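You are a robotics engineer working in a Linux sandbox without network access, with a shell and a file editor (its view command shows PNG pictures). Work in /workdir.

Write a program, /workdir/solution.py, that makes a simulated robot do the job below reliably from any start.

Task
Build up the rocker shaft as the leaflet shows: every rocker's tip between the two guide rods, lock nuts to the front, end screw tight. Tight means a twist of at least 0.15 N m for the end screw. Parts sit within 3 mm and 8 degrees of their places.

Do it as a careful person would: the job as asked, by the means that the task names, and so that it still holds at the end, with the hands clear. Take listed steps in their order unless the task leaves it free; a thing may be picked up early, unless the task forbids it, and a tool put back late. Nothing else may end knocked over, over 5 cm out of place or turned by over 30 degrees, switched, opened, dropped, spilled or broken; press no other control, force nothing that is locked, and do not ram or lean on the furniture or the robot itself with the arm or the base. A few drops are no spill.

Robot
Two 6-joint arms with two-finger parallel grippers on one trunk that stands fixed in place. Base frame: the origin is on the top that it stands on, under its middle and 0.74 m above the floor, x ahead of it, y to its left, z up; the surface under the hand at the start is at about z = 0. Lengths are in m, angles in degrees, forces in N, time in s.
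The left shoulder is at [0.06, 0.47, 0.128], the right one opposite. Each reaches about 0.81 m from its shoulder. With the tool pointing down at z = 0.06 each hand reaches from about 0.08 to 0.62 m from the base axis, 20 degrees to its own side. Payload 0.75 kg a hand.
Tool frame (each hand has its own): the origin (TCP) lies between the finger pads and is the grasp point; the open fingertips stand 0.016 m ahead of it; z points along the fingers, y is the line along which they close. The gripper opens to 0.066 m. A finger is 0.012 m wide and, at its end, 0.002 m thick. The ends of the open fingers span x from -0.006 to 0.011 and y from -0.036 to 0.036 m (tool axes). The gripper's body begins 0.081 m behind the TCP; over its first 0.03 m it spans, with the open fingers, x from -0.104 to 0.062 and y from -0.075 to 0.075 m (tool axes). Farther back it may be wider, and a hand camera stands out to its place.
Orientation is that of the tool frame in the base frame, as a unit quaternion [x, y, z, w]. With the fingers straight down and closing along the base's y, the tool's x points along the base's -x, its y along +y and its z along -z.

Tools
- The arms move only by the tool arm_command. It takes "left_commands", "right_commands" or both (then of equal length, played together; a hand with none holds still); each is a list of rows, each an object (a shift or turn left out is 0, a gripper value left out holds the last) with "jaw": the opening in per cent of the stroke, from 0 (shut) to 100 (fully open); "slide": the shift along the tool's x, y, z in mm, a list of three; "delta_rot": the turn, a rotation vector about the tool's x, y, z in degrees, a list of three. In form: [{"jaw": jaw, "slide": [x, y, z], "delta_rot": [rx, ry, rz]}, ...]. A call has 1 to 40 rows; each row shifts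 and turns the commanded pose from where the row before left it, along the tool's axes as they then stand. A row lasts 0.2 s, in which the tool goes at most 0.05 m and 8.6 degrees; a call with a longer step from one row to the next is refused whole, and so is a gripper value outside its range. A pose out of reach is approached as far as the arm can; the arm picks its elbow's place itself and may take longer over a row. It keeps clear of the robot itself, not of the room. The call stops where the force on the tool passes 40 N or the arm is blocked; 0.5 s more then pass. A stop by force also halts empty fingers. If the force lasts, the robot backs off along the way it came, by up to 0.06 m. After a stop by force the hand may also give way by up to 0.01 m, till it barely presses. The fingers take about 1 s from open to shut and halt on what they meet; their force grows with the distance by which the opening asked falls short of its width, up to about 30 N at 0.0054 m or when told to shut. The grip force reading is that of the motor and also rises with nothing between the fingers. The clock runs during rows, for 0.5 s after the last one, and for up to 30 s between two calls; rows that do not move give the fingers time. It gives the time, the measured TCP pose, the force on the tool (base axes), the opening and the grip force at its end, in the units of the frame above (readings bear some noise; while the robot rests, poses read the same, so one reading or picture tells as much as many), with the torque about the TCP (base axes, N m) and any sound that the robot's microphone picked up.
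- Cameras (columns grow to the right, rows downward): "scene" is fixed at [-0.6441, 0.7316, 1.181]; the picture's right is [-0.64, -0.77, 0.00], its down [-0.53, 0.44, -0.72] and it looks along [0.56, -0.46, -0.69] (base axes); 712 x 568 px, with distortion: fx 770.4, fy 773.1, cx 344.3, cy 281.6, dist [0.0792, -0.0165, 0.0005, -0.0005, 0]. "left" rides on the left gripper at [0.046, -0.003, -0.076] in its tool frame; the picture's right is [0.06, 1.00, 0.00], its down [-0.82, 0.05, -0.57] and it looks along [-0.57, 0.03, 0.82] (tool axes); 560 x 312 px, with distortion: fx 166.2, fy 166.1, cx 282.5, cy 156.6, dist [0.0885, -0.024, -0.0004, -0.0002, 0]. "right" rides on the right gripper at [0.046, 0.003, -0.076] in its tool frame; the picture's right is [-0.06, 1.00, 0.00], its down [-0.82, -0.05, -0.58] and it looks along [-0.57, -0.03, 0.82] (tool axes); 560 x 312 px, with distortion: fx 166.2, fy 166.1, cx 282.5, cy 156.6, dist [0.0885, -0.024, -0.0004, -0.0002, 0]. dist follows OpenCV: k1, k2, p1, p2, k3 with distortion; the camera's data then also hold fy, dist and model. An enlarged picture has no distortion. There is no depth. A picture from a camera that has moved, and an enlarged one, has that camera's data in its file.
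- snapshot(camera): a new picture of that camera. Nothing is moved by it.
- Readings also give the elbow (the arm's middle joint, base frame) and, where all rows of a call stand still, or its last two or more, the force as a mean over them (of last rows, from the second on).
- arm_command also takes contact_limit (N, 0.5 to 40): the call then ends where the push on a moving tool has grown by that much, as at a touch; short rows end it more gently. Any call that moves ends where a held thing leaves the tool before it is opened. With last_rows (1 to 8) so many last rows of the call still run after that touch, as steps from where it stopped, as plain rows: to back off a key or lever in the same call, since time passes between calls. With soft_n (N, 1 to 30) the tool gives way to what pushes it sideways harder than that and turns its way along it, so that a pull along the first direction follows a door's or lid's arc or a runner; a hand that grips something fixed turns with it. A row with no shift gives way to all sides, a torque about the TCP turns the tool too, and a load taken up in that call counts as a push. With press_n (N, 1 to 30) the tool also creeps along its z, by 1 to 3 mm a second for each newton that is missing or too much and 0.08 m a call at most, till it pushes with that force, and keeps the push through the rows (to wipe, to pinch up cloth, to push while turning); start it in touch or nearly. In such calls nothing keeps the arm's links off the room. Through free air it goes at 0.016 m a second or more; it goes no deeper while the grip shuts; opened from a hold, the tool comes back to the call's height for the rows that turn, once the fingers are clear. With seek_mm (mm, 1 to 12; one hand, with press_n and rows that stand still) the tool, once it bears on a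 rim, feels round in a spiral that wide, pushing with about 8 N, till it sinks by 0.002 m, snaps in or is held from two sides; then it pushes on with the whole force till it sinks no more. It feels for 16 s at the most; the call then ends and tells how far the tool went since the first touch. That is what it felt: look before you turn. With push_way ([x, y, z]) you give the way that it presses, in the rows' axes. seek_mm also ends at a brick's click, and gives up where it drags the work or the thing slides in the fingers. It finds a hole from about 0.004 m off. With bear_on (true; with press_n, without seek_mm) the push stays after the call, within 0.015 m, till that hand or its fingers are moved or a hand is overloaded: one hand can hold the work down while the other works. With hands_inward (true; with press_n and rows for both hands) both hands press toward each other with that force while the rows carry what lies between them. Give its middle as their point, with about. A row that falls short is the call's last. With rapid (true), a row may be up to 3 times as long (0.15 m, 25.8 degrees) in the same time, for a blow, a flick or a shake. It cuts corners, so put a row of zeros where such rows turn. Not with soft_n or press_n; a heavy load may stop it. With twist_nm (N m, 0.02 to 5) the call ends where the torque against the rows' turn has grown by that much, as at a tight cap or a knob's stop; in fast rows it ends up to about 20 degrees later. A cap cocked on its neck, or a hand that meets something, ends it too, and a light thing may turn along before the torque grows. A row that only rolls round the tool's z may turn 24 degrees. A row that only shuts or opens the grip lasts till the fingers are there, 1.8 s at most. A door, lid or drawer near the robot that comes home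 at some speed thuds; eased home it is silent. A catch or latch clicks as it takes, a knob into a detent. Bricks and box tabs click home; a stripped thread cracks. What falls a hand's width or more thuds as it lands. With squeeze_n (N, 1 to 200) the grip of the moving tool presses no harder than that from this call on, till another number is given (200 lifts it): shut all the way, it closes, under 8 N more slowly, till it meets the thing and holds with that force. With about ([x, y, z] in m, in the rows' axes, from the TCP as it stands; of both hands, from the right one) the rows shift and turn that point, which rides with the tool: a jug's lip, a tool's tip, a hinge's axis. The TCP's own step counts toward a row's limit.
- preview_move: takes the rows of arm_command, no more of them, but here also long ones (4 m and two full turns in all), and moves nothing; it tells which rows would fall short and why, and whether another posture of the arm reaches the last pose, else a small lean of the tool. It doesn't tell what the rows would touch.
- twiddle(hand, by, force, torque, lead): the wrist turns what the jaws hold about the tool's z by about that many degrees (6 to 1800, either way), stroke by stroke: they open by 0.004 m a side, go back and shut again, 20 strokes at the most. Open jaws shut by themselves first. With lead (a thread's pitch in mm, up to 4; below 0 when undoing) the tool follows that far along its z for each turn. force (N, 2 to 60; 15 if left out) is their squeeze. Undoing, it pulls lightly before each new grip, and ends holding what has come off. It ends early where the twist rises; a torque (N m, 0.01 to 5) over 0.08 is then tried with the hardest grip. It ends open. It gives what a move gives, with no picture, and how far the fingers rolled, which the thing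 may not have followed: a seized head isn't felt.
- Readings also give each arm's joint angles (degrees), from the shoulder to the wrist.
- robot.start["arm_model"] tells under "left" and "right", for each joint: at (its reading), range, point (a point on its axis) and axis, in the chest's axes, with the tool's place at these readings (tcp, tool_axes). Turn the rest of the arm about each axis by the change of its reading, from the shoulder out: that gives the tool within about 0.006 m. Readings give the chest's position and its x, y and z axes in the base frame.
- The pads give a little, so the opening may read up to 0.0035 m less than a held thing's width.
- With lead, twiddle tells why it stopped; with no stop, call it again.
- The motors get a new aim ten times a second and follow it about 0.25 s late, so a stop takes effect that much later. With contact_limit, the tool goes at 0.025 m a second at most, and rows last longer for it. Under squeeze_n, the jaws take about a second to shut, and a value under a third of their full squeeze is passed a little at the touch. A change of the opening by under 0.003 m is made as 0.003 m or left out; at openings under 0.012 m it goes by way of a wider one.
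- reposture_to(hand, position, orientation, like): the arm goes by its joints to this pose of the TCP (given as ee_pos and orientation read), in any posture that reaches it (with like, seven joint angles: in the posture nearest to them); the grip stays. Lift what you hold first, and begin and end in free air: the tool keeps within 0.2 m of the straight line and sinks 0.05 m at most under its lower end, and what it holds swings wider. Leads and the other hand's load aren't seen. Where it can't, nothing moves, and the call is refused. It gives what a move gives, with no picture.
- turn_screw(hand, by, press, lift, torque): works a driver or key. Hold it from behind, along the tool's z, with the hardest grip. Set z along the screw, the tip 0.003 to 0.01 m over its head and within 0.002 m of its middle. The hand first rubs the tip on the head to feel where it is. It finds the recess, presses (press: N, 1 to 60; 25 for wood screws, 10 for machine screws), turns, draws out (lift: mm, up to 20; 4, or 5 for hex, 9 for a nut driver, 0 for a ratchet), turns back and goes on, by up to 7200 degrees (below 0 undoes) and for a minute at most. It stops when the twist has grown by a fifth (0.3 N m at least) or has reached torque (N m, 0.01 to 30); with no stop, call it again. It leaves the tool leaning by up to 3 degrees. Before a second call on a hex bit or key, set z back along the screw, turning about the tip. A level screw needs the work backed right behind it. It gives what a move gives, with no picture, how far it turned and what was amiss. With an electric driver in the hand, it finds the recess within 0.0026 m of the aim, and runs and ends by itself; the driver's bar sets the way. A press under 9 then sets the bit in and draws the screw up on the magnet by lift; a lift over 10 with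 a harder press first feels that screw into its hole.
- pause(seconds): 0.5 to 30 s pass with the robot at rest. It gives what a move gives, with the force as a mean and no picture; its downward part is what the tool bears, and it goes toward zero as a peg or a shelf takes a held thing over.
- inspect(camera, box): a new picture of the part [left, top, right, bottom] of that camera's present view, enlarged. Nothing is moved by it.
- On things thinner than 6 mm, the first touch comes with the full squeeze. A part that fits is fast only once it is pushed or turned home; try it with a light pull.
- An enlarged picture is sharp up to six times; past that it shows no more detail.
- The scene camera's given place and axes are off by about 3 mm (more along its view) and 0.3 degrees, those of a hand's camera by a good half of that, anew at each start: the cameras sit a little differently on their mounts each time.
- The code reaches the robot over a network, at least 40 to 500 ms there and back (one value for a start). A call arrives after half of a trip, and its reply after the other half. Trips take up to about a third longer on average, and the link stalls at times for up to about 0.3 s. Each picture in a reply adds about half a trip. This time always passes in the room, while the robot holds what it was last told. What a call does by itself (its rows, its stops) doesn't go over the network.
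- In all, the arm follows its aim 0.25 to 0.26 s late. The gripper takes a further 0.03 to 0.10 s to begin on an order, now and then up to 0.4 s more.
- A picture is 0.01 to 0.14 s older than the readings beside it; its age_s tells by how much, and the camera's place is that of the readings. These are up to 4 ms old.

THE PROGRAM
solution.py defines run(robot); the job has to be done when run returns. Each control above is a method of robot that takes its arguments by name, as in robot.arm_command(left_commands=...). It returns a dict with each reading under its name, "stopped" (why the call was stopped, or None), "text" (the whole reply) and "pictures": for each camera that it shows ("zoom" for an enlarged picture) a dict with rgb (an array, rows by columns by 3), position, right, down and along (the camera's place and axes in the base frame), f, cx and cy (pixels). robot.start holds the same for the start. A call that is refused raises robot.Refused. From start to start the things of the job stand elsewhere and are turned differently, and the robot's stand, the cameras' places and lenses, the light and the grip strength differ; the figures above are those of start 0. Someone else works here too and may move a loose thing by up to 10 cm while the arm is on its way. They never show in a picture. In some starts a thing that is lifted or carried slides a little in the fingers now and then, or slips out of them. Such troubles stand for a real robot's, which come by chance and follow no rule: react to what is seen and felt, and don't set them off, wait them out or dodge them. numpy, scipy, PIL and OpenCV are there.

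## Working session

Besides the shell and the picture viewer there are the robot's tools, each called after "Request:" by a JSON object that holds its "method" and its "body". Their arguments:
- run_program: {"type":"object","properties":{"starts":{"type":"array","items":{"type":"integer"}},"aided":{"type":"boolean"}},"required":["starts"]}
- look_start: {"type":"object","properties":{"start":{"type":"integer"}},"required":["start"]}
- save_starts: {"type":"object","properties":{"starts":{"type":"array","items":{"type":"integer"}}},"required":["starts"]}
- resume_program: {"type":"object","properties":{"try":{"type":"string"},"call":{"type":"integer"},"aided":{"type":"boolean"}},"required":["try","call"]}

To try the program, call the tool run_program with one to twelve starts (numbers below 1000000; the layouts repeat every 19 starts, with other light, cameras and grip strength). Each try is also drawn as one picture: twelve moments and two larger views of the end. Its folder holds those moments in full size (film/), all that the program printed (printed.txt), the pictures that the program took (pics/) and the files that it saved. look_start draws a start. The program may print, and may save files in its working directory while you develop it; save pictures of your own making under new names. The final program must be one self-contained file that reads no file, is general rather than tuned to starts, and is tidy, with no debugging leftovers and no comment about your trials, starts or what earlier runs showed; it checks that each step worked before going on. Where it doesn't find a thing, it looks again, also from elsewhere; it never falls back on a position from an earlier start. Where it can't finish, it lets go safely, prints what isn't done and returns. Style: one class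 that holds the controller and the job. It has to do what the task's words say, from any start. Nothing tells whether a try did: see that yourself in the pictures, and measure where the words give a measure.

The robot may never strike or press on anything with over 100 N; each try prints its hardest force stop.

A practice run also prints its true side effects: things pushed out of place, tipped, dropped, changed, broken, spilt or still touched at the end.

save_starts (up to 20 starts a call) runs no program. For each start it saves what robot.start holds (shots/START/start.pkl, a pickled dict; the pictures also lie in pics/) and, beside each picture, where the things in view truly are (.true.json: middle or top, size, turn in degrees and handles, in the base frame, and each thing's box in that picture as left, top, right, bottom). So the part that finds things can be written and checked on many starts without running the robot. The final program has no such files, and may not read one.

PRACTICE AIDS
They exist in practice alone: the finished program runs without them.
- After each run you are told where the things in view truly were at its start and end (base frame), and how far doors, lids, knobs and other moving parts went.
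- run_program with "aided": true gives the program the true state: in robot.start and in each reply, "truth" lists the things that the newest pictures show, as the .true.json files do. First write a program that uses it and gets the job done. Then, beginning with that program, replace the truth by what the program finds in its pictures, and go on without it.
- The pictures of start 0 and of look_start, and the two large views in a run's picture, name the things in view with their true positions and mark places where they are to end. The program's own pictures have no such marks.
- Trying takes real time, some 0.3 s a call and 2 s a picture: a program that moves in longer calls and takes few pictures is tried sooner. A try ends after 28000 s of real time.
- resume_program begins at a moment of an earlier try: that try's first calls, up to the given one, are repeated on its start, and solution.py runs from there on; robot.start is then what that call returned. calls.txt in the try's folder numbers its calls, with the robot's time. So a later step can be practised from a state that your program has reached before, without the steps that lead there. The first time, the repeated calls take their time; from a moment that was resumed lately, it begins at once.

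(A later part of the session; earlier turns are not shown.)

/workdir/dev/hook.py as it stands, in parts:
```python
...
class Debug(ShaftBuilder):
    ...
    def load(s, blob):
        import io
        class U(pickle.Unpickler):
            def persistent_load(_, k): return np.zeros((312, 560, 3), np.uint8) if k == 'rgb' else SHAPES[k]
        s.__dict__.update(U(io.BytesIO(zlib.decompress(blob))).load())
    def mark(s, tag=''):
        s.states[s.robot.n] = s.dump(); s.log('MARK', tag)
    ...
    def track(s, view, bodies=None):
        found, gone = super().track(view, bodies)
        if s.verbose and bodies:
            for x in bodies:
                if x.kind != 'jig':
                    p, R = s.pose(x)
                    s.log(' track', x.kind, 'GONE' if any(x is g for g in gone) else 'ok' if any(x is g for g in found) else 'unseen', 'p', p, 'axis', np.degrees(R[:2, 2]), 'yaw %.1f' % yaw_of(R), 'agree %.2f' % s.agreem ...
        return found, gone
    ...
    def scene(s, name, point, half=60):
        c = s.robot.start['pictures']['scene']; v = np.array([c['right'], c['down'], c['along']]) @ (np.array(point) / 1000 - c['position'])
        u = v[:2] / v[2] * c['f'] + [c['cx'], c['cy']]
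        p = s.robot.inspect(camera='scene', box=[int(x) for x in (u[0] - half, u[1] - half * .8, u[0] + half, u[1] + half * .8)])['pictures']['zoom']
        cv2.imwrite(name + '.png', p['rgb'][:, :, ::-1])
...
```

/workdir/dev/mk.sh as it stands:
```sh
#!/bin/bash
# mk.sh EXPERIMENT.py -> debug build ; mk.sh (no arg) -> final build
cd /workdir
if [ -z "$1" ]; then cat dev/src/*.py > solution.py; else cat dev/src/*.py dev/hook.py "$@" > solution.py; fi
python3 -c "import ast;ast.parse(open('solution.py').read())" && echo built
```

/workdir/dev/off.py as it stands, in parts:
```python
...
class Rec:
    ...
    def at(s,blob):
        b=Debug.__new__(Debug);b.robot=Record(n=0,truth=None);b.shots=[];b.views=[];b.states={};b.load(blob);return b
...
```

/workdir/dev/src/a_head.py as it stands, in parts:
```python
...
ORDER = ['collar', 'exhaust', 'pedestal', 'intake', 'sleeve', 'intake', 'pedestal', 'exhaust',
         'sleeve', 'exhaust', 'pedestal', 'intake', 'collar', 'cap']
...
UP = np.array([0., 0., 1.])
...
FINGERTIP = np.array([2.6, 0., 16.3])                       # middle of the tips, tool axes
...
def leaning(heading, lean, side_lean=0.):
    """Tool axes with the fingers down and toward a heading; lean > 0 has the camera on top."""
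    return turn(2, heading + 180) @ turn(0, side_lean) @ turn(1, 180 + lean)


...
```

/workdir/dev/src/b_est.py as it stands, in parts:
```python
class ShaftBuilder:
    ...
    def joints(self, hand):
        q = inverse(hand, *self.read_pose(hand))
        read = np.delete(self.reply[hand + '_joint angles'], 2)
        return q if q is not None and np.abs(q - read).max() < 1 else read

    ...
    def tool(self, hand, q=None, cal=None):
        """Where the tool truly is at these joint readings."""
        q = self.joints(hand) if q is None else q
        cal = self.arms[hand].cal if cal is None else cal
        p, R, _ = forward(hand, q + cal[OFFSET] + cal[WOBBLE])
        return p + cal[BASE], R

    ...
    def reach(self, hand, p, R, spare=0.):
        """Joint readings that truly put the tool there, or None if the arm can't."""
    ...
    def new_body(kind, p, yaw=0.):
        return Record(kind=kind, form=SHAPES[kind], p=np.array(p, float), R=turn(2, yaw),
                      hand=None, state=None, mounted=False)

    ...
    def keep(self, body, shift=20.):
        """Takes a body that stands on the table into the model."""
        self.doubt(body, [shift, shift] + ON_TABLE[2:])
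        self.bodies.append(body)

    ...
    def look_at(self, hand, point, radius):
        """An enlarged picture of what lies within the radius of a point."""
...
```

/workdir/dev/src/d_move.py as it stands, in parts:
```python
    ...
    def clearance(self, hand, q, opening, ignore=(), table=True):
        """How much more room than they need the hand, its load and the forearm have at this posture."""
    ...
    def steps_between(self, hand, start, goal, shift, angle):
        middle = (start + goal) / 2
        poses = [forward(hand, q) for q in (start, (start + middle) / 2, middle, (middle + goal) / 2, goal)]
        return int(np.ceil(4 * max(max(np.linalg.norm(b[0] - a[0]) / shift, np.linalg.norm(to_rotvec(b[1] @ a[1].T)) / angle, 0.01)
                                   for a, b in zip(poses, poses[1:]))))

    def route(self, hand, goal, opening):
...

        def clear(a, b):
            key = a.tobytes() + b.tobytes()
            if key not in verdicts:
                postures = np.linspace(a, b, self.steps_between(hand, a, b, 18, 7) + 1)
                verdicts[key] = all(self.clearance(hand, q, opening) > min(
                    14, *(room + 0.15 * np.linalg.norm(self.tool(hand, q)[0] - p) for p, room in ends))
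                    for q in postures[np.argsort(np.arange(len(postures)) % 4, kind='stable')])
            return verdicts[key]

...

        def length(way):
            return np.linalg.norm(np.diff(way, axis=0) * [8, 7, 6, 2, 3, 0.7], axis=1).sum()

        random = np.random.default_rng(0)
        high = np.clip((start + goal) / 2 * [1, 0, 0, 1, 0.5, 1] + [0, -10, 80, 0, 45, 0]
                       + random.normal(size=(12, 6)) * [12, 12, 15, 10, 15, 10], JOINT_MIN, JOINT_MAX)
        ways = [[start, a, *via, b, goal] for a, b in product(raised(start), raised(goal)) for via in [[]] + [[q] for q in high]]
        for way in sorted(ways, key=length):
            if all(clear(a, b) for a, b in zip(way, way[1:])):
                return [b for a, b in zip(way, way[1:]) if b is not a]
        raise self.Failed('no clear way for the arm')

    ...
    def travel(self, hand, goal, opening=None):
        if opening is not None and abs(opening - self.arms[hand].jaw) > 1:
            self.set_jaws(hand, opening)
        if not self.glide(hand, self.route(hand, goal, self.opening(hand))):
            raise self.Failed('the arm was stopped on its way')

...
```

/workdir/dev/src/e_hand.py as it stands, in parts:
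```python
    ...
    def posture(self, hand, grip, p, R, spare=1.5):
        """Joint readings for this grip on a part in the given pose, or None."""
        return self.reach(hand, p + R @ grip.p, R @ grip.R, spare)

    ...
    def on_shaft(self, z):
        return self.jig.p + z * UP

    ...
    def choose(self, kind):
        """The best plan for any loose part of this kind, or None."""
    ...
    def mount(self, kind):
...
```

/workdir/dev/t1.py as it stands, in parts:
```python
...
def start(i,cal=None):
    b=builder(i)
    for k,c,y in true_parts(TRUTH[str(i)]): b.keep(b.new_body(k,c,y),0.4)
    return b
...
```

View /workdir/start0/pics/000_scene.png

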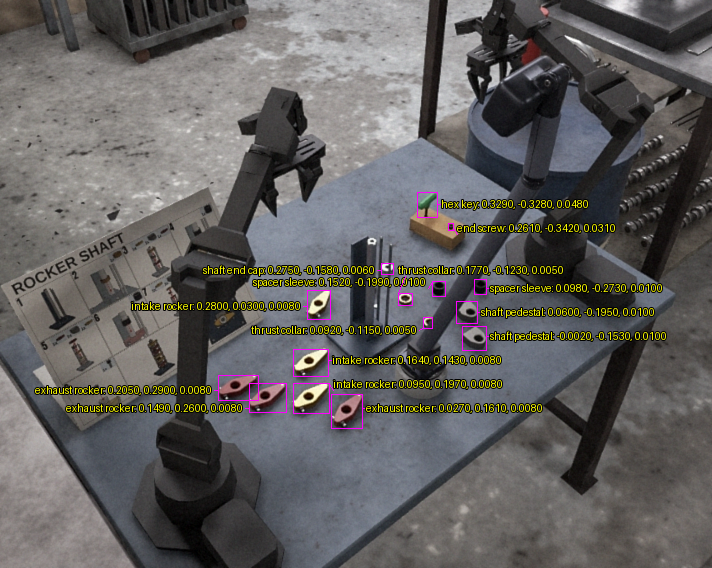

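```bash
cd /workdir; ls runs runs/015_start7 runs/015_start7/film; cat dev/off.py; cat dev/res.py; cat dev/show.py; cat dev/t6.py; cat dev/e3.py
```

```text
runs:
002_start7
003_start7
004_start7
005_start7
006_start7
007_start7
008_start7
009_start7
010_start0
010_start11
010_start13
010_start7
011_start11
011_start7
012_start7
013_start7
014_start7
015_start7
016_start7

runs/015_start7:
calls.txt
film
film.png
pics
printed.txt
rec.pkl
solution.py

runs/015_start7/film:
00_0s.png
01_41s.png
02_64s.png
03_98s.png
04_125s.png
05_181s.png
06_229s.png
07_317s.png
08_404s.png
09_555s.png
10_654s.png
11_756s.png
# offline helpers
import sys,glob,pickle,json,time
import numpy as np,cv2
np.set_printoptions(suppress=True,linewidth=200,precision=2)
src=''.join(open(f).read() for f in sorted(glob.glob('/workdir/dev/src/*.py')))
exec(compile(src,'sol','exec'))
TRUTH=json.load(open('/workdir/dev/truth.json'))
KIND={'thrust collar':'collar','exhaust rocker':'exhaust','intake rocker':'intake','shaft pedestal':'pedestal','spacer sleeve':'sleeve','shaft end cap':'cap','end screw':'screw'}
def true_parts(ts):
    out=[]
    for t in ts:
        k=KIND.get(t['name'])
        if k in(None,'screw'): continue
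        off={'exhaust':(6,-1),'intake':(6,-1),'pedestal':(0,6)}.get(k,(0,0));c=np.array(t['centre'])*1000-turn(2,t['yaw'])@[*off,0];c[2]=0
        out.append((k,c,t['yaw']))
    return out
def builder(i):
    return ShaftBuilder(Record(start=pickle.load(open(f'/workdir/shots/{i}/start.pkl','rb'))))
def oldview(b,run,name,hand):
    d=pickle.load(open(f'/workdir/runs/{run}/{name}.pkl','rb'));p=d['cam'];p['rgb']=cv2.imread(f'/workdir/runs/{run}/{name}.png')[:,:,::-1]
    if 'dist' in p:
        K=np.array([[p['f'],0,p['cx']],[0,p['fy'],p['cy']],[0,0,1]]);K2=K.copy();K2[1,1]=p['f'];p['rgb']=cv2.undistort(p['rgb'].copy(),K,p['dist'],None,K2)
    b.reply=d['r'];v=b.new_view(hand,p);v.name=name;return v
def overlay(b,v,bodies=None,k=1,text=''):
    im=cv2.resize(v.rgb[:,:,::-1].astype(np.uint8),None,fx=k,fy=k,interpolation=cv2.INTER_CUBIC)
    for body in (b.bodies if bodies is None else bodies):
        e=b.edges(v,body,True)
        for u in e.pixels: cv2.circle(im,tuple(np.round(((u+.5)*k-.5)*16).astype(int)),10,(0,255,0),-1,cv2.LINE_AA,4)
    cv2.putText(im,getattr(v,'name','')+' '+text,(3,14),0,0.5,(0,255,255));return im
def sheet(ims,cols,out='/workdir/v/a.png',scale=1):
    ims=list(ims)
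    while len(ims)%cols: ims.append(ims[0]*0)
    im=np.vstack([np.hstack(ims[k:k+cols]) for k in range(0,len(ims),cols)])
    cv2.imwrite(out,im if scale==1 else cv2.resize(im,None,fx=scale,fy=scale,interpolation=cv2.INTER_AREA))
exec(compile(open('/workdir/dev/hook.py').read(),'hook','exec'))
class Rec:
    def __init__(s,run):
        d=glob.glob(f'/workdir/runs/{run}*') ; assert len(d)==1,d
        s.dir=d[0];s.__dict__.update(pickle.load(open(s.dir+'/rec.pkl','rb')))
    def at(s,blob):
        b=Debug.__new__(Debug);b.robot=Record(n=0,truth=None);b.shots=[];b.views=[];b.states={};b.load(blob);return b
    def view(s,k,b=None):
        sh=s.shots[k]
        if b is None: b=s.at(sh['state'])
        else: b.reply=s.at(sh['state']).reply
        p=dict(sh['picture']);p['rgb']=cv2.imdecode(p['rgb'],1)
        v=ShaftBuilder.new_view(b,sh['hand'],p);v.name=f"{k}:{sh['n']} {sh['where']}";return b,v
    def after(s,k):
        """view k with the state as it was at the next picture"""
        b,v=s.view(k)
        b2=s.at(s.shots[k+1]['state'] if k+1<len(s.shots) else s.states[max(s.states)]);b2.reply=b.reply
        return b2,v
# res.py RUN CALL -> prints RESUME line to /workdir/dev/resume.txt
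from off import *
r=Rec(sys.argv[1]);n=int(sys.argv[2])
blob=r.states[n] if n in r.states else next(s['state'] for s in r.shots if s['n']==n)
open('/workdir/dev/resume.txt','w').write('\n\nRESUME = (%d, %r)\n'%(n,base64.b85encode(blob).decode()))
# show.py RUN cols scale mode(raw|pre|post) idx...
from off import *
r=Rec(sys.argv[1]);cols=int(sys.argv[2]);sc=float(sys.argv[3]);mode=sys.argv[4]
idx=[]
for a in sys.argv[5:]:
    idx+=list(range(*map(int,a.split(':')))) if ':' in a else [int(a)]
ims=[]
for k in idx or range(len(r.shots)):
    if k>=len(r.shots): break
    b,v=(r.after if mode=='post' else r.view)(k)
    ims.append(overlay(b,v,[] if mode=='raw' else None,max(sc,1)))
sheet(ims,cols,scale=min(sc,1))
from off import *
r=Rec('012');b=r.at(r.states[40])
b.bodies = [x for x in b.bodies if x.kind != 'leaflet']
for kind in ORDER:
    t=time.time();p=b.choose(kind);x=p.part;d=b.direct_plan(x,x.p,x.R)
    print(x.kind,x.p,p and (p.hand,round(p.cost,1),p.opening,(x.R@p.grip.R)[:,2],b.posture(p.hand,p.grip,x.p,x.R)),d is not None or b.staging_place(p.hand,p.grip,x),round(time.time()-t,2))
    x.mounted=True;x.p=b.on_shaft(b.next_height());x.R=turn(2,-90);b.stack.append(x)


def main(b):
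    b.verbose = False
    for xy, h in (((336, 255), 15), ((345, 93), 25), ((205, 157), 35), ((214, 271), 50), ((271, 150), 75), ((431, -160), 42)):
        part = min(b.loose(), key=lambda x: np.linalg.norm(x.p[:2] - xy))
        plan = b.direct_plan(part, part.p, part.R); hand = plan.hand; p0, R0 = part.p, part.R
        b.pick(part, plan)
        b.slide(hand, *b.tool_pose_for(part, p0 + 90 * UP, R0))
        b.slide(hand, *b.tool_pose_for(part, p0 + h * UP, R0))
        b.settle(hand, *b.tool_pose_for(part, p0 + h * UP, R0), 1.5)
        b.log('release', part.kind, b.pose(part)[0])
        b.let_go(part, plan.opening); part.p = p0
        b.robot.pause(seconds=1)
```

```bash
cd /workdir; ls -l --time-style=full-iso runs/015_start7 runs/014_start7/solution.py runs/016_start7/solution.py runs/015_start7/pics | head -20; ls -l --time-style=full-iso runs/015_start7/pics | tail -3; grep -v '^$' runs/015_start7/printed.txt | tail -60 | cut -c1-230
```

```text
-rw-r--r-- 1 agent agent  69596 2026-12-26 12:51:34.038720683 +0000 runs/014_start7/solution.py
-rw-r--r-- 1 agent agent 225621 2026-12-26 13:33:43.104621639 +0000 runs/016_start7/solution.py

runs/015_start7:
total 49576
-rw-r--r-- 1 agent agent     9714 1970-01-01 00:00:00.000000000 +0000 calls.txt
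drwxr-xr-x 2 agent agent     4096 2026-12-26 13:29:09.824980466 +0000 film
-rw-r--r-- 1 agent agent  1410929 1970-01-01 00:00:00.000000000 +0000 film.png
drwxr-xr-x 2 agent agent    12288 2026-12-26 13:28:22.234692254 +0000 pics
-rw-r--r-- 1 agent agent    45577 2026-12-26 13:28:36.828979260 +0000 printed.txt
-rw-r--r-- 1 agent agent 49193669 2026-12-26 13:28:36.828979260 +0000 rec.pkl
-rw-r--r-- 1 agent agent    71601 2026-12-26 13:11:32.504816599 +0000 solution.py

runs/015_start7/pics:
total 32788
-rw-r--r-- 1 agent agent    276 1970-01-01 00:00:00.000000000 +0000 000_left.json
-rw-r--r-- 1 agent agent 263104 1970-01-01 00:00:00.000000000 +0000 000_left.png
-rw-r--r-- 1 agent agent    279 1970-01-01 00:00:00.000000000 +0000 000_right.json
-rw-r--r-- 1 agent agent 249201 1970-01-01 00:00:00.000000000 +0000 000_right.png
-rw-r--r-- 1 agent agent    278 1970-01-01 00:00:00.000000000 +0000 000_scene.json
-rw-r--r-- 1 agent agent 242371 1970-01-01 00:00:00.000000000 +0000 474_zoom.png
-rw-r--r-- 1 agent agent    198 1970-01-01 00:00:00.000000000 +0000 481_zoom.json
-rw-r--r-- 1 agent agent 240974 1970-01-01 00:00:00.000000000 +0000 481_zoom.png
[397 t=688 v125]  track pedestal ok p [249.33   1.9  262.51] axis [0.17 0.21] yaw -90.2 agree 0.87 inhand [-3.39 -7.98 25.62] jig [249.27   2.43]
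[398 t=690 v125]  jaws 0 F=[-6.4, -9.7, -7.5] T=[-0.19, 0.04, -0.09] w=42.4 g=6.2
[399 t=692 v125]  nudge z 254.2 err [ 0.29 -1.77 -0.17 -0.01 -0.07 -0.08] F=[-1.0, 1.0, 2.6] T=[0.12, 0.06, -0.13] w=42.4 g=5.5
[400 t=694 v125]  nudge z 245.4 err [ 0.86 -1.14 -1.95 -0.27  0.31  0.08] F=[7.4, 12.9, 5.1] T=[-0.11, 0.18, 0.02] w=42.4 g=5.9
[401 t=695 v125]  nudge z 238.4 err [ 0.97 -0.32 -3.75 -0.19  0.36  0.25] F=[6.6, 11.9, 5.7] T=[-0.15, 0.21, -0.04] w=42.4 g=5.4
[402 t=697 v125]  nudge z 234.0 err [ 0.92 -0.44 -1.6  -0.33  0.37  0.25] F=[6.2, 11.6, 5.8] T=[-0.24, 0.06, 0.07] w=42.4 g=5.8
[403 t=697 v126]  track pedestal ok p [247.97   2.89 236.27] axis [-0.3  -0.38] yaw -90.2 agree 0.82 inhand [-3.39 -7.99 25.61] jig [249.27   2.43]
[404 t=700 v126]  jaws 51.4 F=[1.5, 2.9, 2.1] T=[-0.07, 0.17, 0.0] w=51.4 g=0.0
[405 t=702 v126]  slide True [255.78  -7.29 302.6 ] err [-0.5   0.41 -1.87  0.01  0.18 -0.08] F=[-7.2, -12.5, -8.5] T=[0.14, -0.05, 0.11] w=51.4 g=0.1
[405 t=702 v126] MARK threaded
[405 t=702 v126] PICK intake [270.89 149.94] yaw -75 left cost 2.0 50.5 lean 24 head -0 [ 53.     5.72 130.15  19.34  23.15 136.84]
[407 t=708 v126]  jaws 50.5 F=[0.0, 1.1, 0.4] T=[-0.07, 0.03, -0.04] w=50.4 g=0.0
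[410 t=712 v128]  track intake ok p [270.8  149.86   0.  ] axis [-0.  0.] yaw -75.1 agree 0.99   jig [249.26   2.42]
[411 t=716 v128]  slide True [268.84 157.2   34.33] err [ 0.55 -0.57  0.77 -0.07 -0.14 -0.05] F=[-0.1, -0.8, 4.9] T=[0.06, 0.1, 0.05] w=50.4 g=0.0
[412 t=716 v129]  track intake ok p [270.77 149.88   0.  ] axis [-0.  0.] yaw -75.1 agree 0.99   jig [249.26   2.41]
[412 t=716 v129]  settle [ 0.61 -0.51  0.83 -0.06 -0.19 -0.07] -> [ 0.61 -0.51  0.83 -0.06 -0.19 -0.07] 0 moves
[413 t=718 v129]  slide True [268.81 157.21  23.33] err [-0.52  0.15  0.11 -0.09 -0.15 -0.14] F=[1.2, -0.8, 4.7] T=[0.09, 0.12, 0.04] w=50.4 g=0.1
[413 t=718 v129]  settle [-0.52  0.15 -0.89 -0.09 -0.15 -0.14] -> [-0.52  0.15 -0.89 -0.09 -0.15 -0.14] 0 moves
[414 t=719 v129]  jaws 0 F=[-1.5, 2.1, 2.7] T=[-0.14, -0.06, 0.14] w=30.7 g=26.5
[415 t=722 v129]  slide True [268.71 157.41  62.15] err [ 0.68 -0.35  2.04 -0.41 -0.13  0.01] F=[1.9, 0.7, -7.4] T=[-0.09, -0.1, -0.06] w=30.7 g=25.9
[416 t=722 v130]  track intake ok p [269.8  151.17  37.71] axis [-0.78  1.01] yaw -75.0 agree 1.00 inhand [-2.82 -0.17 23.27] jig [249.25   2.4 ]
[418 t=728 v131]  track intake ok p [248.22   2.55 282.44] axis [ 0.47 -0.67] yaw -90.3 agree 0.93 inhand [-2.96 -0.14 23.35] jig [249.25   2.4 ]
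[419 t=731 v131]  slide True [249.32   8.85 286.27] err [ 0.84 -0.22 -0.81  0.07  0.23  0.43] F=[6.8, -12.4, 5.9] T=[0.13, 0.08, 0.12] w=30.7 g=25.9
[420 t=731 v132]  track intake ok p [248.3    2.58 264.56] axis [-0.21 -0.04] yaw -90.3 agree 0.93 inhand [-2.97 -0.14 23.31] jig [249.25   2.4 ]
[422 t=734 v132]  settle [ 0.95 -0.18 -0.93 -0.02  0.27  0.45] -> [-0.54 -0.09 -0.22 -0.11  0.06 -0.17] 2 moves
[423 t=734 v133]  track intake ok p [249.94   2.75 263.74] axis [-0.02 -0.22] yaw -89.7 agree 0.96 inhand [-2.96 -0.15 23.29] jig [249.26   2.4 ]
[424 t=736 v133]  jaws 0 F=[0.1, 0.7, -6.0] T=[-0.03, -0.15, -0.11] w=30.9 g=6.5
[425 t=738 v133]  nudge z 256.8 err [ 0.17  0.26 -0.49 -0.14 -0.04 -0.34] F=[7.5, -13.5, 5.0] T=[0.16, 0.14, 0.1] w=30.9 g=5.7
[426 t=740 v133]  nudge z 248.3 err [-0.18 -0.43 -6.6   0.72  0.58 -0.48] F=[6.8, -11.8, 7.2] T=[0.04, 0.13, 0.09] w=30.9 g=6.0
[427 t=741 v133]  nudge z 245.9 err [-0.29 -0.97 -1.6  -0.11  0.27 -0.45] F=[2.8, -3.0, 8.4] T=[0.12, 0.05, 0.05] w=30.9 g=6.3
[428 t=743 v133]  nudge z 238.6 err [-0.28 -0.85  2.29 -0.43 -0.02 -0.24] F=[0.0, 0.5, 5.7] T=[0.21, 0.04, 0.09] w=30.9 g=5.6
[429 t=745 v133]  nudge z 227.3 err [-0.29 -1.02 -1.65  0.09  0.21  0.01] F=[4.7, -11.0, 3.6] T=[0.21, 0.0, 0.1] w=30.9 g=5.8
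[430 t=745 v134]  track intake unseen p [249.     3.26 229.3 ] axis [-0.13  0.11] yaw -89.9 agree 0.94 inhand [-2.97 -0.14 23.27] jig [249.25   2.4 ]
[431 t=747 v134]  jaws 39.900000000000006 F=[5.9, -12.2, 4.0] T=[0.14, 0.01, 0.02] w=39.9 g=0.2
[432 t=749 v134]  slide True [248.33   8.77 302.6 ] err [ 1.61  0.4  -1.19  0.16  0.26  0.06] F=[-4.5, 11.6, -7.5] T=[-0.15, -0.03, -0.12] w=39.9 g=0.0
[432 t=749 v134] MARK threaded
[432 t=749 v134] PICK collar [102.95 -36.29] yaw -1 right cost 1.1 48.0 lean 30 head 150 [ 68.66  22.84 105.64  38.85  55.09  75.12]
[434 t=756 v134]  jaws 48.0 F=[-2.9, 2.4, -1.2] T=[-0.06, -0.07, -0.17] w=48.3 g=0.0
Traceback (most recent call last):
  File "solution.py", line 1361, in run
    main(b)
    ~~~~^^^
  File "solution.py", line 1378, in main
    b.mount(kind)
    ~~~~~~~^^^^^^
  File "solution.py", line 1252, in mount
    if self.pick(part, plan):
       ~~~~~~~~~^^^^^^^^^^^^
  File "solution.py", line 1334, in pick
    return super().pick(part, plan)
           ~~~~~~~~~~~~^^^^^^^^^^^^
  File "solution.py", line 1175, in pick
    self.travel(hand, self.posture(hand, grip, part.p + HOVER * UP, part.R, 0), plan.opening)
    ~~~~~~~~~~~^^^^^^^^^^^^^^^^^^^^^^^^^^^^^^^^^^^^^^^^^^^^^^^^^^^^^^^^^^^^^^^^^^^^^^^^^^^^^^
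  File "solution.py", line 1008, in travel
    if not self.glide(hand, self.route(hand, goal, self.opening(hand))):
                            ~~~~~~~~~~^^^^^^^^^^^^^^^^^^^^^^^^^^^^^^^^
  File "solution.py", line 945, in route
    raise self.Failed('no clear way for the arm')
<run_path>.ShaftBuilder.Failed: no clear way for the arm
```

```bash
cd /workdir/dev; cat > t9.py <<'E'
from off import *
r=Rec('015');print(sorted(r.states));b=r.at(r.states[432]);b.verbose=False
p=b.choose('collar');x=p.part;print(p.hand,p.opening,x.p)
q0=b.joints('right');print(q0,b.tool('right')[0],b.tool('left')[0])
for rise in (0,20,40,60,80,120,160,200,260,300):
    q=b.posture(p.hand,p.grip,x.p+rise*UP,x.R,0);print(rise,q,q is not None and b.clearance(p.hand,q,48))
print([(y.kind,y.p.round()) for y in b.bodies if not y.mounted])
E
python3 t9.py
```

```text
[42, 69, 95, 123, 154, 179, 206, 245, 281, 312, 349, 405, 432, 434]
right 48.0 [102.95 -36.29  -0.  ]
[ 13.07 -33.2  100.68  22.86 108.35 109.82] [ 216.14 -359.39  340.67] [246.67   8.41 303.76]
0 [ 68.66  22.84 105.64  38.85  55.09  75.12] 1.4730011158189562
20 [ 68.66  20.59 104.69  37.39  57.62  77.56] 9.769858516329357
40 [ 68.66  18.52 103.48  36.08  60.26  79.9 ] 9.746680835112123
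60 [ 68.66  16.64 102.03  34.91  63.    82.15] 10.259568461842868
80 [ 68.66  14.95 100.32  33.88  65.81  84.3 ] 10.255497471343936
120 [68.66 12.18 96.16 32.19 71.66 88.4 ] 10.414328541526015
160 [68.66 10.27 90.94 30.97 77.76 92.28] 14.015930673621547
200 [68.66  9.27 84.6  30.19 84.11 96.04] 29.83629237437711
260 [ 68.66   9.72  72.51  29.8   94.25 101.8 ] 50.0
300 [ 68.66  11.64  62.    30.17 101.72 106.04] 50.0
[('trunk', array([0., 0., 0.])), ('jig', array([249.,   2.,   0.])), ('collar', array([103., -36.,  -0.])), ('cap', array([ 421., -229.,   -0.])), ('block', array([ 300., -329.,    0.]))]
```

```bash
cd /workdir/dev; python3 - <<'E'
import re
s=open('src/d_move.py').read()
s=s.replace('''        def clear(a, b):
            key = a.tobytes() + b.tobytes()
            if key not in verdicts:
                postures = np.linspace(a, b, self.steps_between(hand, a, b, 18, 7) + 1)
                verdicts[key] = all(self.clearance(hand, q, opening) > min(
                    14, *(room''','''        def clear(a, b, margin):
            key = a.tobytes(), b.tobytes(), margin
            if key not in verdicts:
                postures = np.linspace(a, b, self.steps_between(hand, a, b, 18, 7) + 1)
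                verdicts[key] = all(self.clearance(hand, q, opening) > min(
                    margin, *(room''')
s=s.replace('''        for way in sorted(ways, key=length):
            if all(clear(a, b) for a, b in zip(way, way[1:])):''','''        for margin, way in product((14, 7, 2), sorted(ways, key=length)):
            if all(clear(a, b, margin) for a, b in zip(way, way[1:])):''')
open('src/d_move.py','w').write(s)
E
cat > e4.py <<'E'


def main(b):
    b.light = 5
    for kind in ORDER[12:]:
        b.mount(kind)
        hand = 'right'
        b.look_at(hand, b.on_shaft(255), 30)
        b.scene('s_' + kind, b.on_shaft(240), 25)
        b.mark('threaded')
    q = b.reach(hand, b.on_shaft(290) + [-20, -50, 0], leaning(75, 50))
    b.travel(hand, q, 66)
    b.look_at(hand, b.on_shaft(255), 30)
    block = next(x for x in b.bodies if x.kind == 'block')
    screw = b.new_body('screw', block.p + block.R @ [0, -35, 36])
    b.keep(screw, 6)
    for lean in (30, 14):
        R = leaning(50, lean)
        b.travel(hand, b.reach(hand, screw.p + 45 * UP - R @ FINGERTIP, R), 36)
        b.look_at(hand, screw.p, 80)
        b.track(b.look_at(hand, screw.p, 25), [screw])
    b.mark('over screw')
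E
python3 res.py 015 432; ./mk.sh dev/resume.txt dev/e4.py
```

```text
built
```

Request:
{"method": "resume_program", "body": {"try": "runs/015_start7", "call": 432, "aided": true}}

```text
start 7: the program ran to its end; ended at 813 s after 32 calls; force stops 0; side effects: rs intake2 was dropped, not set down; rs exhaust2 was dropped, not set down; rs stand2 was dropped, not set down; picture: runs/017_start7/film.png
truly, at the start (base frame, m): thrust collar middle [0.097, -0.033, 0.005], turned -120.0 degrees; exhaust rocker middle [0.124, 0.127, 0.008], turned -63.0 degrees; shaft pedestal middle [0.143, -0.201, 0.01], turned -114.0 degrees; intake rocker middle [0.2, 0.155, 0.008], turned -93.0 degrees; spacer sleeve middle [0.088, -0.121, 0.01], turned -106.0 degrees; intake rocker middle [0.267, 0.147, 0.008], turned -75.0 degrees; shaft pedestal middle [0.264, -0.183, 0.01], turned -77.0 degrees; exhaust rocker middle [0.211, 0.269, 0.008], turned -80.0 degrees; spacer sleeve middle [0.167, -0.272, 0.01], turned -98.0 degrees; exhaust rocker middle [0.334, 0.253, 0.008], turned -87.0 degrees; shaft pedestal middle [0.431, -0.16, 0.01], turned -104.0 degrees; intake rocker middle [0.342, 0.09, 0.008], turned -79.0 degrees; thrust collar middle [0.368, -0.086, 0.005], turned -73.0 degrees; shaft end cap middle [0.415, -0.227, 0.006], turned -56.0 degrees; end screw middle [0.257, -0.327, 0.031], turned -95.0 degrees; hex key middle [0.327, -0.332, 0.048], turned -95.0 degrees
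truly, at the end (base frame, m): thrust collar middle [0.25, 0.005, 0.247], turned -162.0 degrees; exhaust rocker middle [0.248, 0.0, 0.198], turned -95.0 degrees; shaft pedestal middle [0.257, 0.005, 0.144], turned -90.0 degrees; intake rocker middle [0.249, -0.001, 0.126], turned -92.0 degrees; spacer sleeve middle [0.25, 0.005, 0.18], turned 144.0 degrees; intake rocker middle [0.249, -0.001, 0.234], turned -91.0 degrees; shaft pedestal middle [0.257, 0.005, 0.216], turned -91.0 degrees; exhaust rocker middle [0.249, -0.001, 0.162], turned -90.0 degrees; spacer sleeve middle [0.25, 0.005, 0.108], turned 119.0 degrees; exhaust rocker middle [0.249, -0.001, 0.054], turned -89.0 degrees; shaft pedestal middle [0.257, 0.005, 0.072], turned -90.0 degrees; intake rocker middle [0.249, -0.001, 0.09], turned -90.0 degrees; end screw middle [0.257, -0.327, 0.031], turned -95.0 degrees; leaflet middle [0.532, 0.383, 0.133], turned -91.0 degrees; hex key middle [0.327, -0.332, 0.048], turned -95.0 degrees; screw block middle [0.292, -0.329, 0.018], turned -95.0 degrees
09, -0.06] w=26.9 g=5.0
[460 t=807 v7]  nudge z 242.0 err [ 0.9   0.17 -1.64 -0.09  0.11 -0.36] F=[-0.2, 2.5, 5.6] T=[-0.15, 0.15, -0.03] w=26.9 g=5.3
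[461 t=807 v8]  track collar unseen p [248.36   2.16 243.9 ] axis [-0.13 -0.13] yaw -59.3 agree 0.99 inhand [ 1.2  -1.   23.06] jig [249.19   2.22]
[462 t=810 v8]  jaws 35.9 F=[1.3, 2.8, 1.0] T=[-0.09, 0.14, 0.03] w=35.7 g=0.0
[463 t=812 v8]  slide True [250.38 -10.7  302.6 ] err [-0.29 -0.06 -0.18 -0.16  0.08  0.22] F=[-6.5, -12.0, -9.3] T=[0.16, -0.03, 0.07] w=35.7 g=0.0
Traceback (most recent call last):
  File "solution.py", line 1361, in run
    main(b)
    ~~~~^^^
  File "solution.py", line 1377, in main
    b.scene('s_' + kind, b.on_shaft(240), 25)
    ~~~~~~~^^^^^^^^^^^^^^^^^^^^^^^^^^^^^^^^^^
  File "solution.py", line 1345, in scene
    c = s.robot.start['pictures']['scene']; v = np.array([c['right'], c['down'], c['along']]) @ (np.array(point) / 1000 - c['position'])
        ~~~~~~~~~~~~~~~~~~~~~~~~~^^^^^^^^^
KeyError: 'scene'
```

```bash
cd /workdir/dev; python3 - <<'E'
s=open('hook.py').read()
s=s.replace("c = s.robot.start['pictures']['scene']; v =","""if 'scam' not in s.__dict__: s.scam = {k: v for k, v in (s.robot.start.get('pictures', {}).get('scene') or s.robot.snapshot(camera='scene')['pictures']['scene']).items() if k != 'rgb'}
        c = s.scam; v =""")
open('hook.py','w').write(s)
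E
sed -i 's/for kind in ORDER\[12:\]:/for kind in ORDER[len(b.stack):]:/' e4.py
python3 res.py 015 432; ./mk.sh dev/resume.txt dev/e4.py
```

```text
built
```

Request:
{"method": "resume_program", "body": {"try": "runs/015_start7", "call": 432, "aided": true}}

```text
start 7: the program ran to its end; ended at 870 s after 69 calls; force stops 0; side effects: rs intake2 was dropped, not set down; rs exhaust2 was dropped, not set down; rs stand2 was dropped, not set down; picture: runs/018_start7/film.png
truly, at the start (base frame, m): thrust collar middle [0.097, -0.033, 0.005], turned -120.0 degrees; exhaust rocker middle [0.124, 0.127, 0.008], turned -63.0 degrees; shaft pedestal middle [0.143, -0.201, 0.01], turned -114.0 degrees; intake rocker middle [0.2, 0.155, 0.008], turned -93.0 degrees; spacer sleeve middle [0.088, -0.121, 0.01], turned -106.0 degrees; intake rocker middle [0.267, 0.147, 0.008], turned -75.0 degrees; shaft pedestal middle [0.264, -0.183, 0.01], turned -77.0 degrees; exhaust rocker middle [0.211, 0.269, 0.008], turned -80.0 degrees; spacer sleeve middle [0.167, -0.272, 0.01], turned -98.0 degrees; exhaust rocker middle [0.334, 0.253, 0.008], turned -87.0 degrees; shaft pedestal middle [0.431, -0.16, 0.01], turned -104.0 degrees; intake rocker middle [0.342, 0.09, 0.008], turned -79.0 degrees; thrust collar middle [0.368, -0.086, 0.005], turned -73.0 degrees; shaft end cap middle [0.415, -0.227, 0.006], turned -56.0 degrees; end screw middle [0.257, -0.327, 0.031], turned -95.0 degrees; hex key middle [0.327, -0.332, 0.048], turned -95.0 degrees
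truly, at the end (base frame, m): thrust collar middle [0.25, 0.005, 0.247], turned -166.0 degrees; exhaust rocker middle [0.248, 0.0, 0.198], turned -95.0 degrees; shaft pedestal middle [0.257, 0.005, 0.144], turned -90.0 degrees; intake rocker middle [0.249, -0.001, 0.126], turned -92.0 degrees; spacer sleeve middle [0.25, 0.005, 0.18], turned 144.0 degrees; intake rocker middle [0.249, -0.001, 0.234], turned -91.0 degrees; shaft pedestal middle [0.257, 0.005, 0.216], turned -91.0 degrees; exhaust rocker middle [0.249, -0.001, 0.162], turned -90.0 degrees; spacer sleeve middle [0.25, 0.005, 0.108], turned 119.0 degrees; exhaust rocker middle [0.249, -0.001, 0.054], turned -89.0 degrees; shaft pedestal middle [0.257, 0.005, 0.072], turned -90.0 degrees; intake rocker middle [0.249, -0.001, 0.09], turned -90.0 degrees; shaft end cap middle [0.25, 0.005, 0.259], turned -165.0 degrees; end screw middle [0.257, -0.327, 0.031], turned -95.0 degrees; hex key middle [0.327, -0.332, 0.048], turned -95.0 degrees; screw block middle [0.292, -0.329, 0.018], turned -95.0 degrees
6.8, 11.4, 5.4] T=[-0.1, 0.13, 0.02] w=26.7 g=6.7
[486 t=848 v15]  nudge z 254.5 err [ 0.98 -1.26  1.23  0.48 -0.29 -0.27] F=[-0.5, -1.8, 0.8] T=[0.1, 0.05, -0.13] w=26.7 g=6.2
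[487 t=848 v16]  track cap ok p [248.11   3.43 253.21] axis [0.43 1.03] yaw -104.8 agree 0.91 inhand [-2.66 -1.25 22.64] jig [249.24   2.41]
[488 t=850 v16]  jaws 35.7 F=[0.5, -0.5, 3.0] T=[0.03, -0.08, -0.16] w=35.7 g=0.0
[489 t=852 v16]  slide True [248.96  -5.25 302.6 ] err [-1.08 -0.13  2.53  0.54 -0.06  0.32] F=[-2.8, -6.8, -3.9] T=[-0.1, 0.09, 0.16] w=35.7 g=0.1
[491 t=852 v17] MARK threaded
[492 t=855 v17]  jaws 66 F=[0.7, 1.2, 1.5] T=[-0.09, 0.09, 0.1] w=65.5 g=0.0
[495 t=861 v18]  jaws 36 F=[5.1, 6.2, 3.5] T=[-0.14, 0.04, 0.09] w=37.6 g=0.0
[498 t=866 v20]  track screw ok p [ 263.69 -328.88   36.  ] axis [-0. -0.] yaw -4.4 agree 1.00   jig [249.36   2.89]
[501 t=868 v22]  track screw ok p [ 263.8  -328.78   36.  ] axis [-0.  0.] yaw -4.1 agree 0.88   jig [249.34   2.87]
[501 t=868 v22] MARK over screw
```

```bash
cd /workdir; python3 dev/show.py 018 3 1 raw 14 16 17 18 19 20; ls runs/018_start7; grep -v '^$' runs/018_start7/printed.txt | tail -32 | cut -c1-200
```

```text
calls.txt
film
film.png
pics
printed.txt
rec.pkl
s_cap.png
s_collar.png
solution.py
[461 t=808 v7]  nudge z 246.9 err [ 0.42  0.71 -4.51 -0.35  0.09  0.05] F=[4.3, 9.6, 5.1] T=[-0.08, 0.15, -0.02] w=26.7 g=6.6
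[462 t=810 v7]  nudge z 242.5 err [ 0.62  0.01 -3.97 -0.42  0.02  0.03] F=[1.0, 1.6, 5.9] T=[-0.08, 0.15, -0.06] w=26.7 g=6.6
[463 t=811 v7]  nudge z 242.0 err [ 0.85 -0.11 -0.6  -0.18 -0.   -0.14] F=[-1.1, 1.2, 1.8] T=[0.08, 0.03, -0.14] w=26.7 g=7.0
[464 t=811 v8]  track collar unseen p [248.2    2.28 242.86] axis [ 0.02 -0.19] yaw -60.2 agree 0.97 inhand [-0.76 -0.96 23.39] jig [249.18   2.23]
[465 t=813 v8]  jaws 35.7 F=[-2.7, -4.2, -0.8] T=[0.14, 0.05, -0.07] w=35.7 g=0.0
[466 t=816 v8]  slide True [249.44  -9.66 302.6 ] err [ 0.87 -0.57 -0.68 -0.48 -0.06  0.1 ] F=[-7.2, -11.5, -9.9] T=[0.16, -0.02, 0.1] w=35.7 g=0.1
[469 t=816 v9] MARK threaded
[469 t=816 v9] PICK cap [ 420.42 -229.03] yaw 1 right cost 0.0 48.0 lean 30 head -165 [ 29.26  46.6   61.97   7.88 103.73  12.38]
[470 t=819 v9]  jaws 48.0 F=[1.2, 1.6, 1.5] T=[-0.06, 0.16, 0.02] w=47.7 g=0.1
[473 t=825 v11]  track cap ok p [ 420.64 -228.64   -0.  ] axis [0. 0.] yaw 1.0 agree 1.00   jig [249.21   2.39]
[474 t=828 v11]  slide True [ 429.38 -226.13   31.56] err [ 0.15  0.87 -0.95  0.11  0.02  0.17] F=[0.5, 0.3, 2.9] T=[-0.06, 0.13, -0.09] w=47.7 g=0.1
[475 t=828 v12]  track cap ok p [ 420.69 -228.55   -0.  ] axis [0. 0.] yaw 1.0 agree 1.00   jig [249.22   2.43]
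[475 t=828 v12]  settle [ 0.24  1.17 -1.05  0.12 -0.01  0.09] -> [ 0.24  1.17 -1.05  0.12 -0.01  0.09] 0 moves
[476 t=830 v12]  slide True [ 429.44 -226.05   20.56] err [-0.51  0.59 -0.63  0.1   0.13  0.08] F=[2.6, 1.7, 4.4] T=[-0.08, 0.14, -0.08] w=47.7 g=0.0
[477 t=832 v12]  settle [-0.51  0.59 -1.63  0.1   0.13  0.08] -> [-0.01  0.1  -0.43  0.07  0.12 -0.03] 1 moves
[478 t=833 v12]  jaws 0 F=[2.9, 2.0, 5.4] T=[0.0, -0.08, -0.06] w=26.0 g=26.2
[479 t=836 v12]  slide True [ 428.91 -226.04   59.39] err [ 0.06  0.13 -0.45  0.07  0.12  0.05] F=[-0.6, -1.8, -6.7] T=[0.07, -0.18, 0.08] w=26.0 g=25.9
[480 t=836 v13]  track cap ok p [ 420.7  -229.42   39.48] axis [-1.07 -0.84] yaw 1.0 agree 0.74 inhand [-2.43 -1.16 21.96] jig [249.23   2.43]
[482 t=842 v14]  track cap ok p [249.01   4.37 283.05] axis [ 0.23 -1.02] yaw -104.5 agree 0.94 inhand [-2.5  -1.24 22.32] jig [249.23   2.41]
[483 t=844 v14]  slide True [250.49  -6.75 284.14] err [-0.56  0.13 -0.45 -0.1  -0.04  0.01] F=[6.6, 8.9, 3.5] T=[0.01, 0.11, -0.1] w=26.0 g=25.9
[484 t=844 v15]  track cap ok p [249.85   2.41 263.63] axis [ 0.05 -0.7 ] yaw -104.9 agree 0.92 inhand [-2.5  -1.23 22.55] jig [249.23   2.41]
[485 t=846 v15]  jaws 0 F=[6.8, 11.4, 5.4] T=[-0.1, 0.13, 0.02] w=26.7 g=6.7
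[486 t=848 v15]  nudge z 254.5 err [ 0.98 -1.26  1.23  0.48 -0.29 -0.27] F=[-0.5, -1.8, 0.8] T=[0.1, 0.05, -0.13] w=26.7 g=6.2
[487 t=848 v16]  track cap ok p [248.11   3.43 253.21] axis [0.43 1.03] yaw -104.8 agree 0.91 inhand [-2.66 -1.25 22.64] jig [249.24   2.41]
[488 t=850 v16]  jaws 35.7 F=[0.5, -0.5, 3.0] T=[0.03, -0.08, -0.16] w=35.7 g=0.0
[489 t=852 v16]  slide True [248.96  -5.25 302.6 ] err [-1.08 -0.13  2.53  0.54 -0.06  0.32] F=[-2.8, -6.8, -3.9] T=[-0.1, 0.09, 0.16] w=35.7 g=0.1
[491 t=852 v17] MARK threaded
[492 t=855 v17]  jaws 66 F=[0.7, 1.2, 1.5] T=[-0.09, 0.09, 0.1] w=65.5 g=0.0
[495 t=861 v18]  jaws 36 F=[5.1, 6.2, 3.5] T=[-0.14, 0.04, 0.09] w=37.6 g=0.0
[498 t=866 v20]  track screw ok p [ 263.69 -328.88   36.  ] axis [-0. -0.] yaw -4.4 agree 1.00   jig [249.36   2.89]
[501 t=868 v22]  track screw ok p [ 263.8  -328.78   36.  ] axis [-0.  0.] yaw -4.1 agree 0.88   jig [249.34   2.87]
[501 t=868 v22] MARK over screw
```

View /workdir/v/a.png

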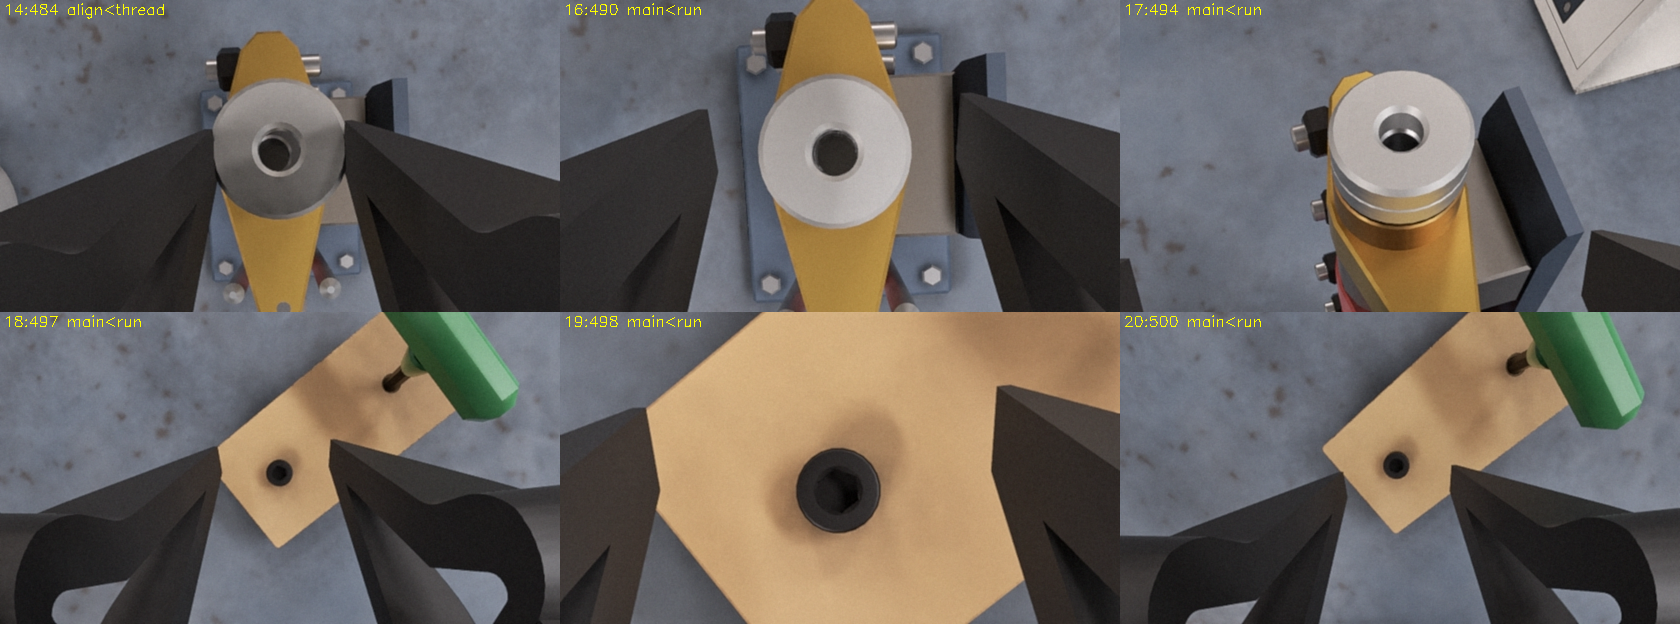

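```bash
cd /workdir/dev; python3 - <<'E'
import json
T=json.load(open('truth.json'));print(type(T), list(T)[:3] if isinstance(T,dict) else len(T))
k=list(T)[0] if isinstance(T,dict) else 0
print(T[k][:2], [t['name'] for t in T[k]])
E
ls ../shots/0 ../shots/0/pics; python3 -c "
import json;d=json.load(open('/workdir/shots/0/pics/000_scene.true.json'));print(json.dumps(d)[:1500])"; sed -n 1,40p t5.py; sed -n 1,30p t7.py
```

```text
<class 'dict'> ['0', '1', '2']
[{'name': 'thrust collar', 'centre': [0.092, -0.115, 0.005], 'size': [0.028, 0.028, 0.01], 'yaw': -106.0, 'tilt': 0, 'foot_top_z': [0.0, 0.01]}, {'name': 'exhaust rocker', 'centre': [0.027, 0.161, 0.008], 'size': [0.078, 0.034, 0.016], 'yaw': -78.0, 'tilt': 0, 'foot_top_z': [0.0, 0.016]}] ['thrust collar', 'exhaust rocker', 'shaft pedestal', 'intake rocker', 'spacer sleeve', 'intake rocker', 'shaft pedestal', 'exhaust rocker', 'spacer sleeve', 'exhaust rocker', 'shaft pedestal', 'intake rocker', 'thrust collar', 'shaft end cap', 'end screw', 'hex key']
../shots/0:
pics
start.pkl

../shots/0/pics:
000_left.json
000_left.png
000_left.true.json
000_right.json
000_right.png
000_right.true.json
000_scene.json
000_scene.png
000_scene.true.json
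{"time_s": 0.0, "things": [{"name": "thrust collar", "centre": [0.092, -0.115, 0.005], "size": [0.028, 0.028, 0.01], "yaw": -106.0, "tilt": 0, "foot_top_z": [0.0, 0.01], "box": [423, 317, 432, 328]}, {"name": "exhaust rocker", "centre": [0.027, 0.161, 0.008], "size": [0.078, 0.034, 0.016], "yaw": -78.0, "tilt": 0, "foot_top_z": [0.0, 0.016], "box": [331, 394, 362, 428]}, {"name": "shaft pedestal", "centre": [-0.002, -0.153, 0.01], "size": [0.038, 0.042, 0.02], "yaw": -91.0, "tilt": 0, "foot_top_z": [0.0, 0.02], "box": [462, 326, 486, 350]}, {"name": "intake rocker", "centre": [0.095, 0.197, 0.008], "size": [0.078, 0.034, 0.016], "yaw": -89.0, "tilt": 0, "foot_top_z": [0.0, 0.016], "box": [293, 383, 329, 413]}, {"name": "spacer sleeve", "centre": [0.152, -0.199, 0.01], "size": [0.026, 0.026, 0.02], "yaw": -124.0, "tilt": 0, "foot_top_z": [0.0, 0.02], "box": [432, 281, 445, 296]}, {"name": "intake rocker", "centre": [0.164, 0.143, 0.008], "size": [0.078, 0.034, 0.016], "yaw": -89.0, "tilt": 0, "foot_top_z": [0.0, 0.016], "box": [293, 349, 328, 376]}, {"name": "shaft pedestal", "centre": [0.06, -0.195, 0.01], "size": [0.038, 0.042, 0.02], "yaw": -99.0, "tilt": 0, "foot_top_z": [0.0, 0.02], "box": [456, 301, 477, 323]}, {"name": "exhaust rocker", "centre": [0.149, 0.26, 0.008], "size": [0.078, 0.034, 0.016], "yaw": -91.0, "tilt": 0, "foot_top_z": [0.0, 0.016], "box": [249, 383, 286, 412]}, {"name": "spacer sleeve", "centre": [0.098, -0.273, 0.01], "size": [0.026, 0.026, 0.02], "y
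from off import *
ims=[]
for run in ('011_start7','011_start11'):
  for k in (1,3):
    r=Rec(run);b,v=r.view(k);t=time.time()
    si=b.find_shaft_top(v);ok=b.fit_jig(v,si)
    print(ok,time.time()-t,ok and b.agreement(v,b.jig),b.jig.p,b.arms[v.hand].cal[:9]);ims.append(overlay(b,v))
sheet(ims,2)
from off import *
r=Rec('013')
for k in (27,28,29,30,31):
    b=r.at(r.shots[k]['state']);a=b.arms['right'];q=b.joints('right')
    print(r.shots[k]['n'],'q',q,'lead',a.command-q,'lag',a.lag)
for n,name,kw,rep in r.calls[40:50]:
    if name=='arm_command': print(n,len(kw['right_commands']),rep['time_s'],rep['right_joint angles'],rep['right_ft_force'],np.sum([x.get('slide',[0,0,0]) for x in kw['right_commands']],0))
print(r.calls[41][3]['text'])
```

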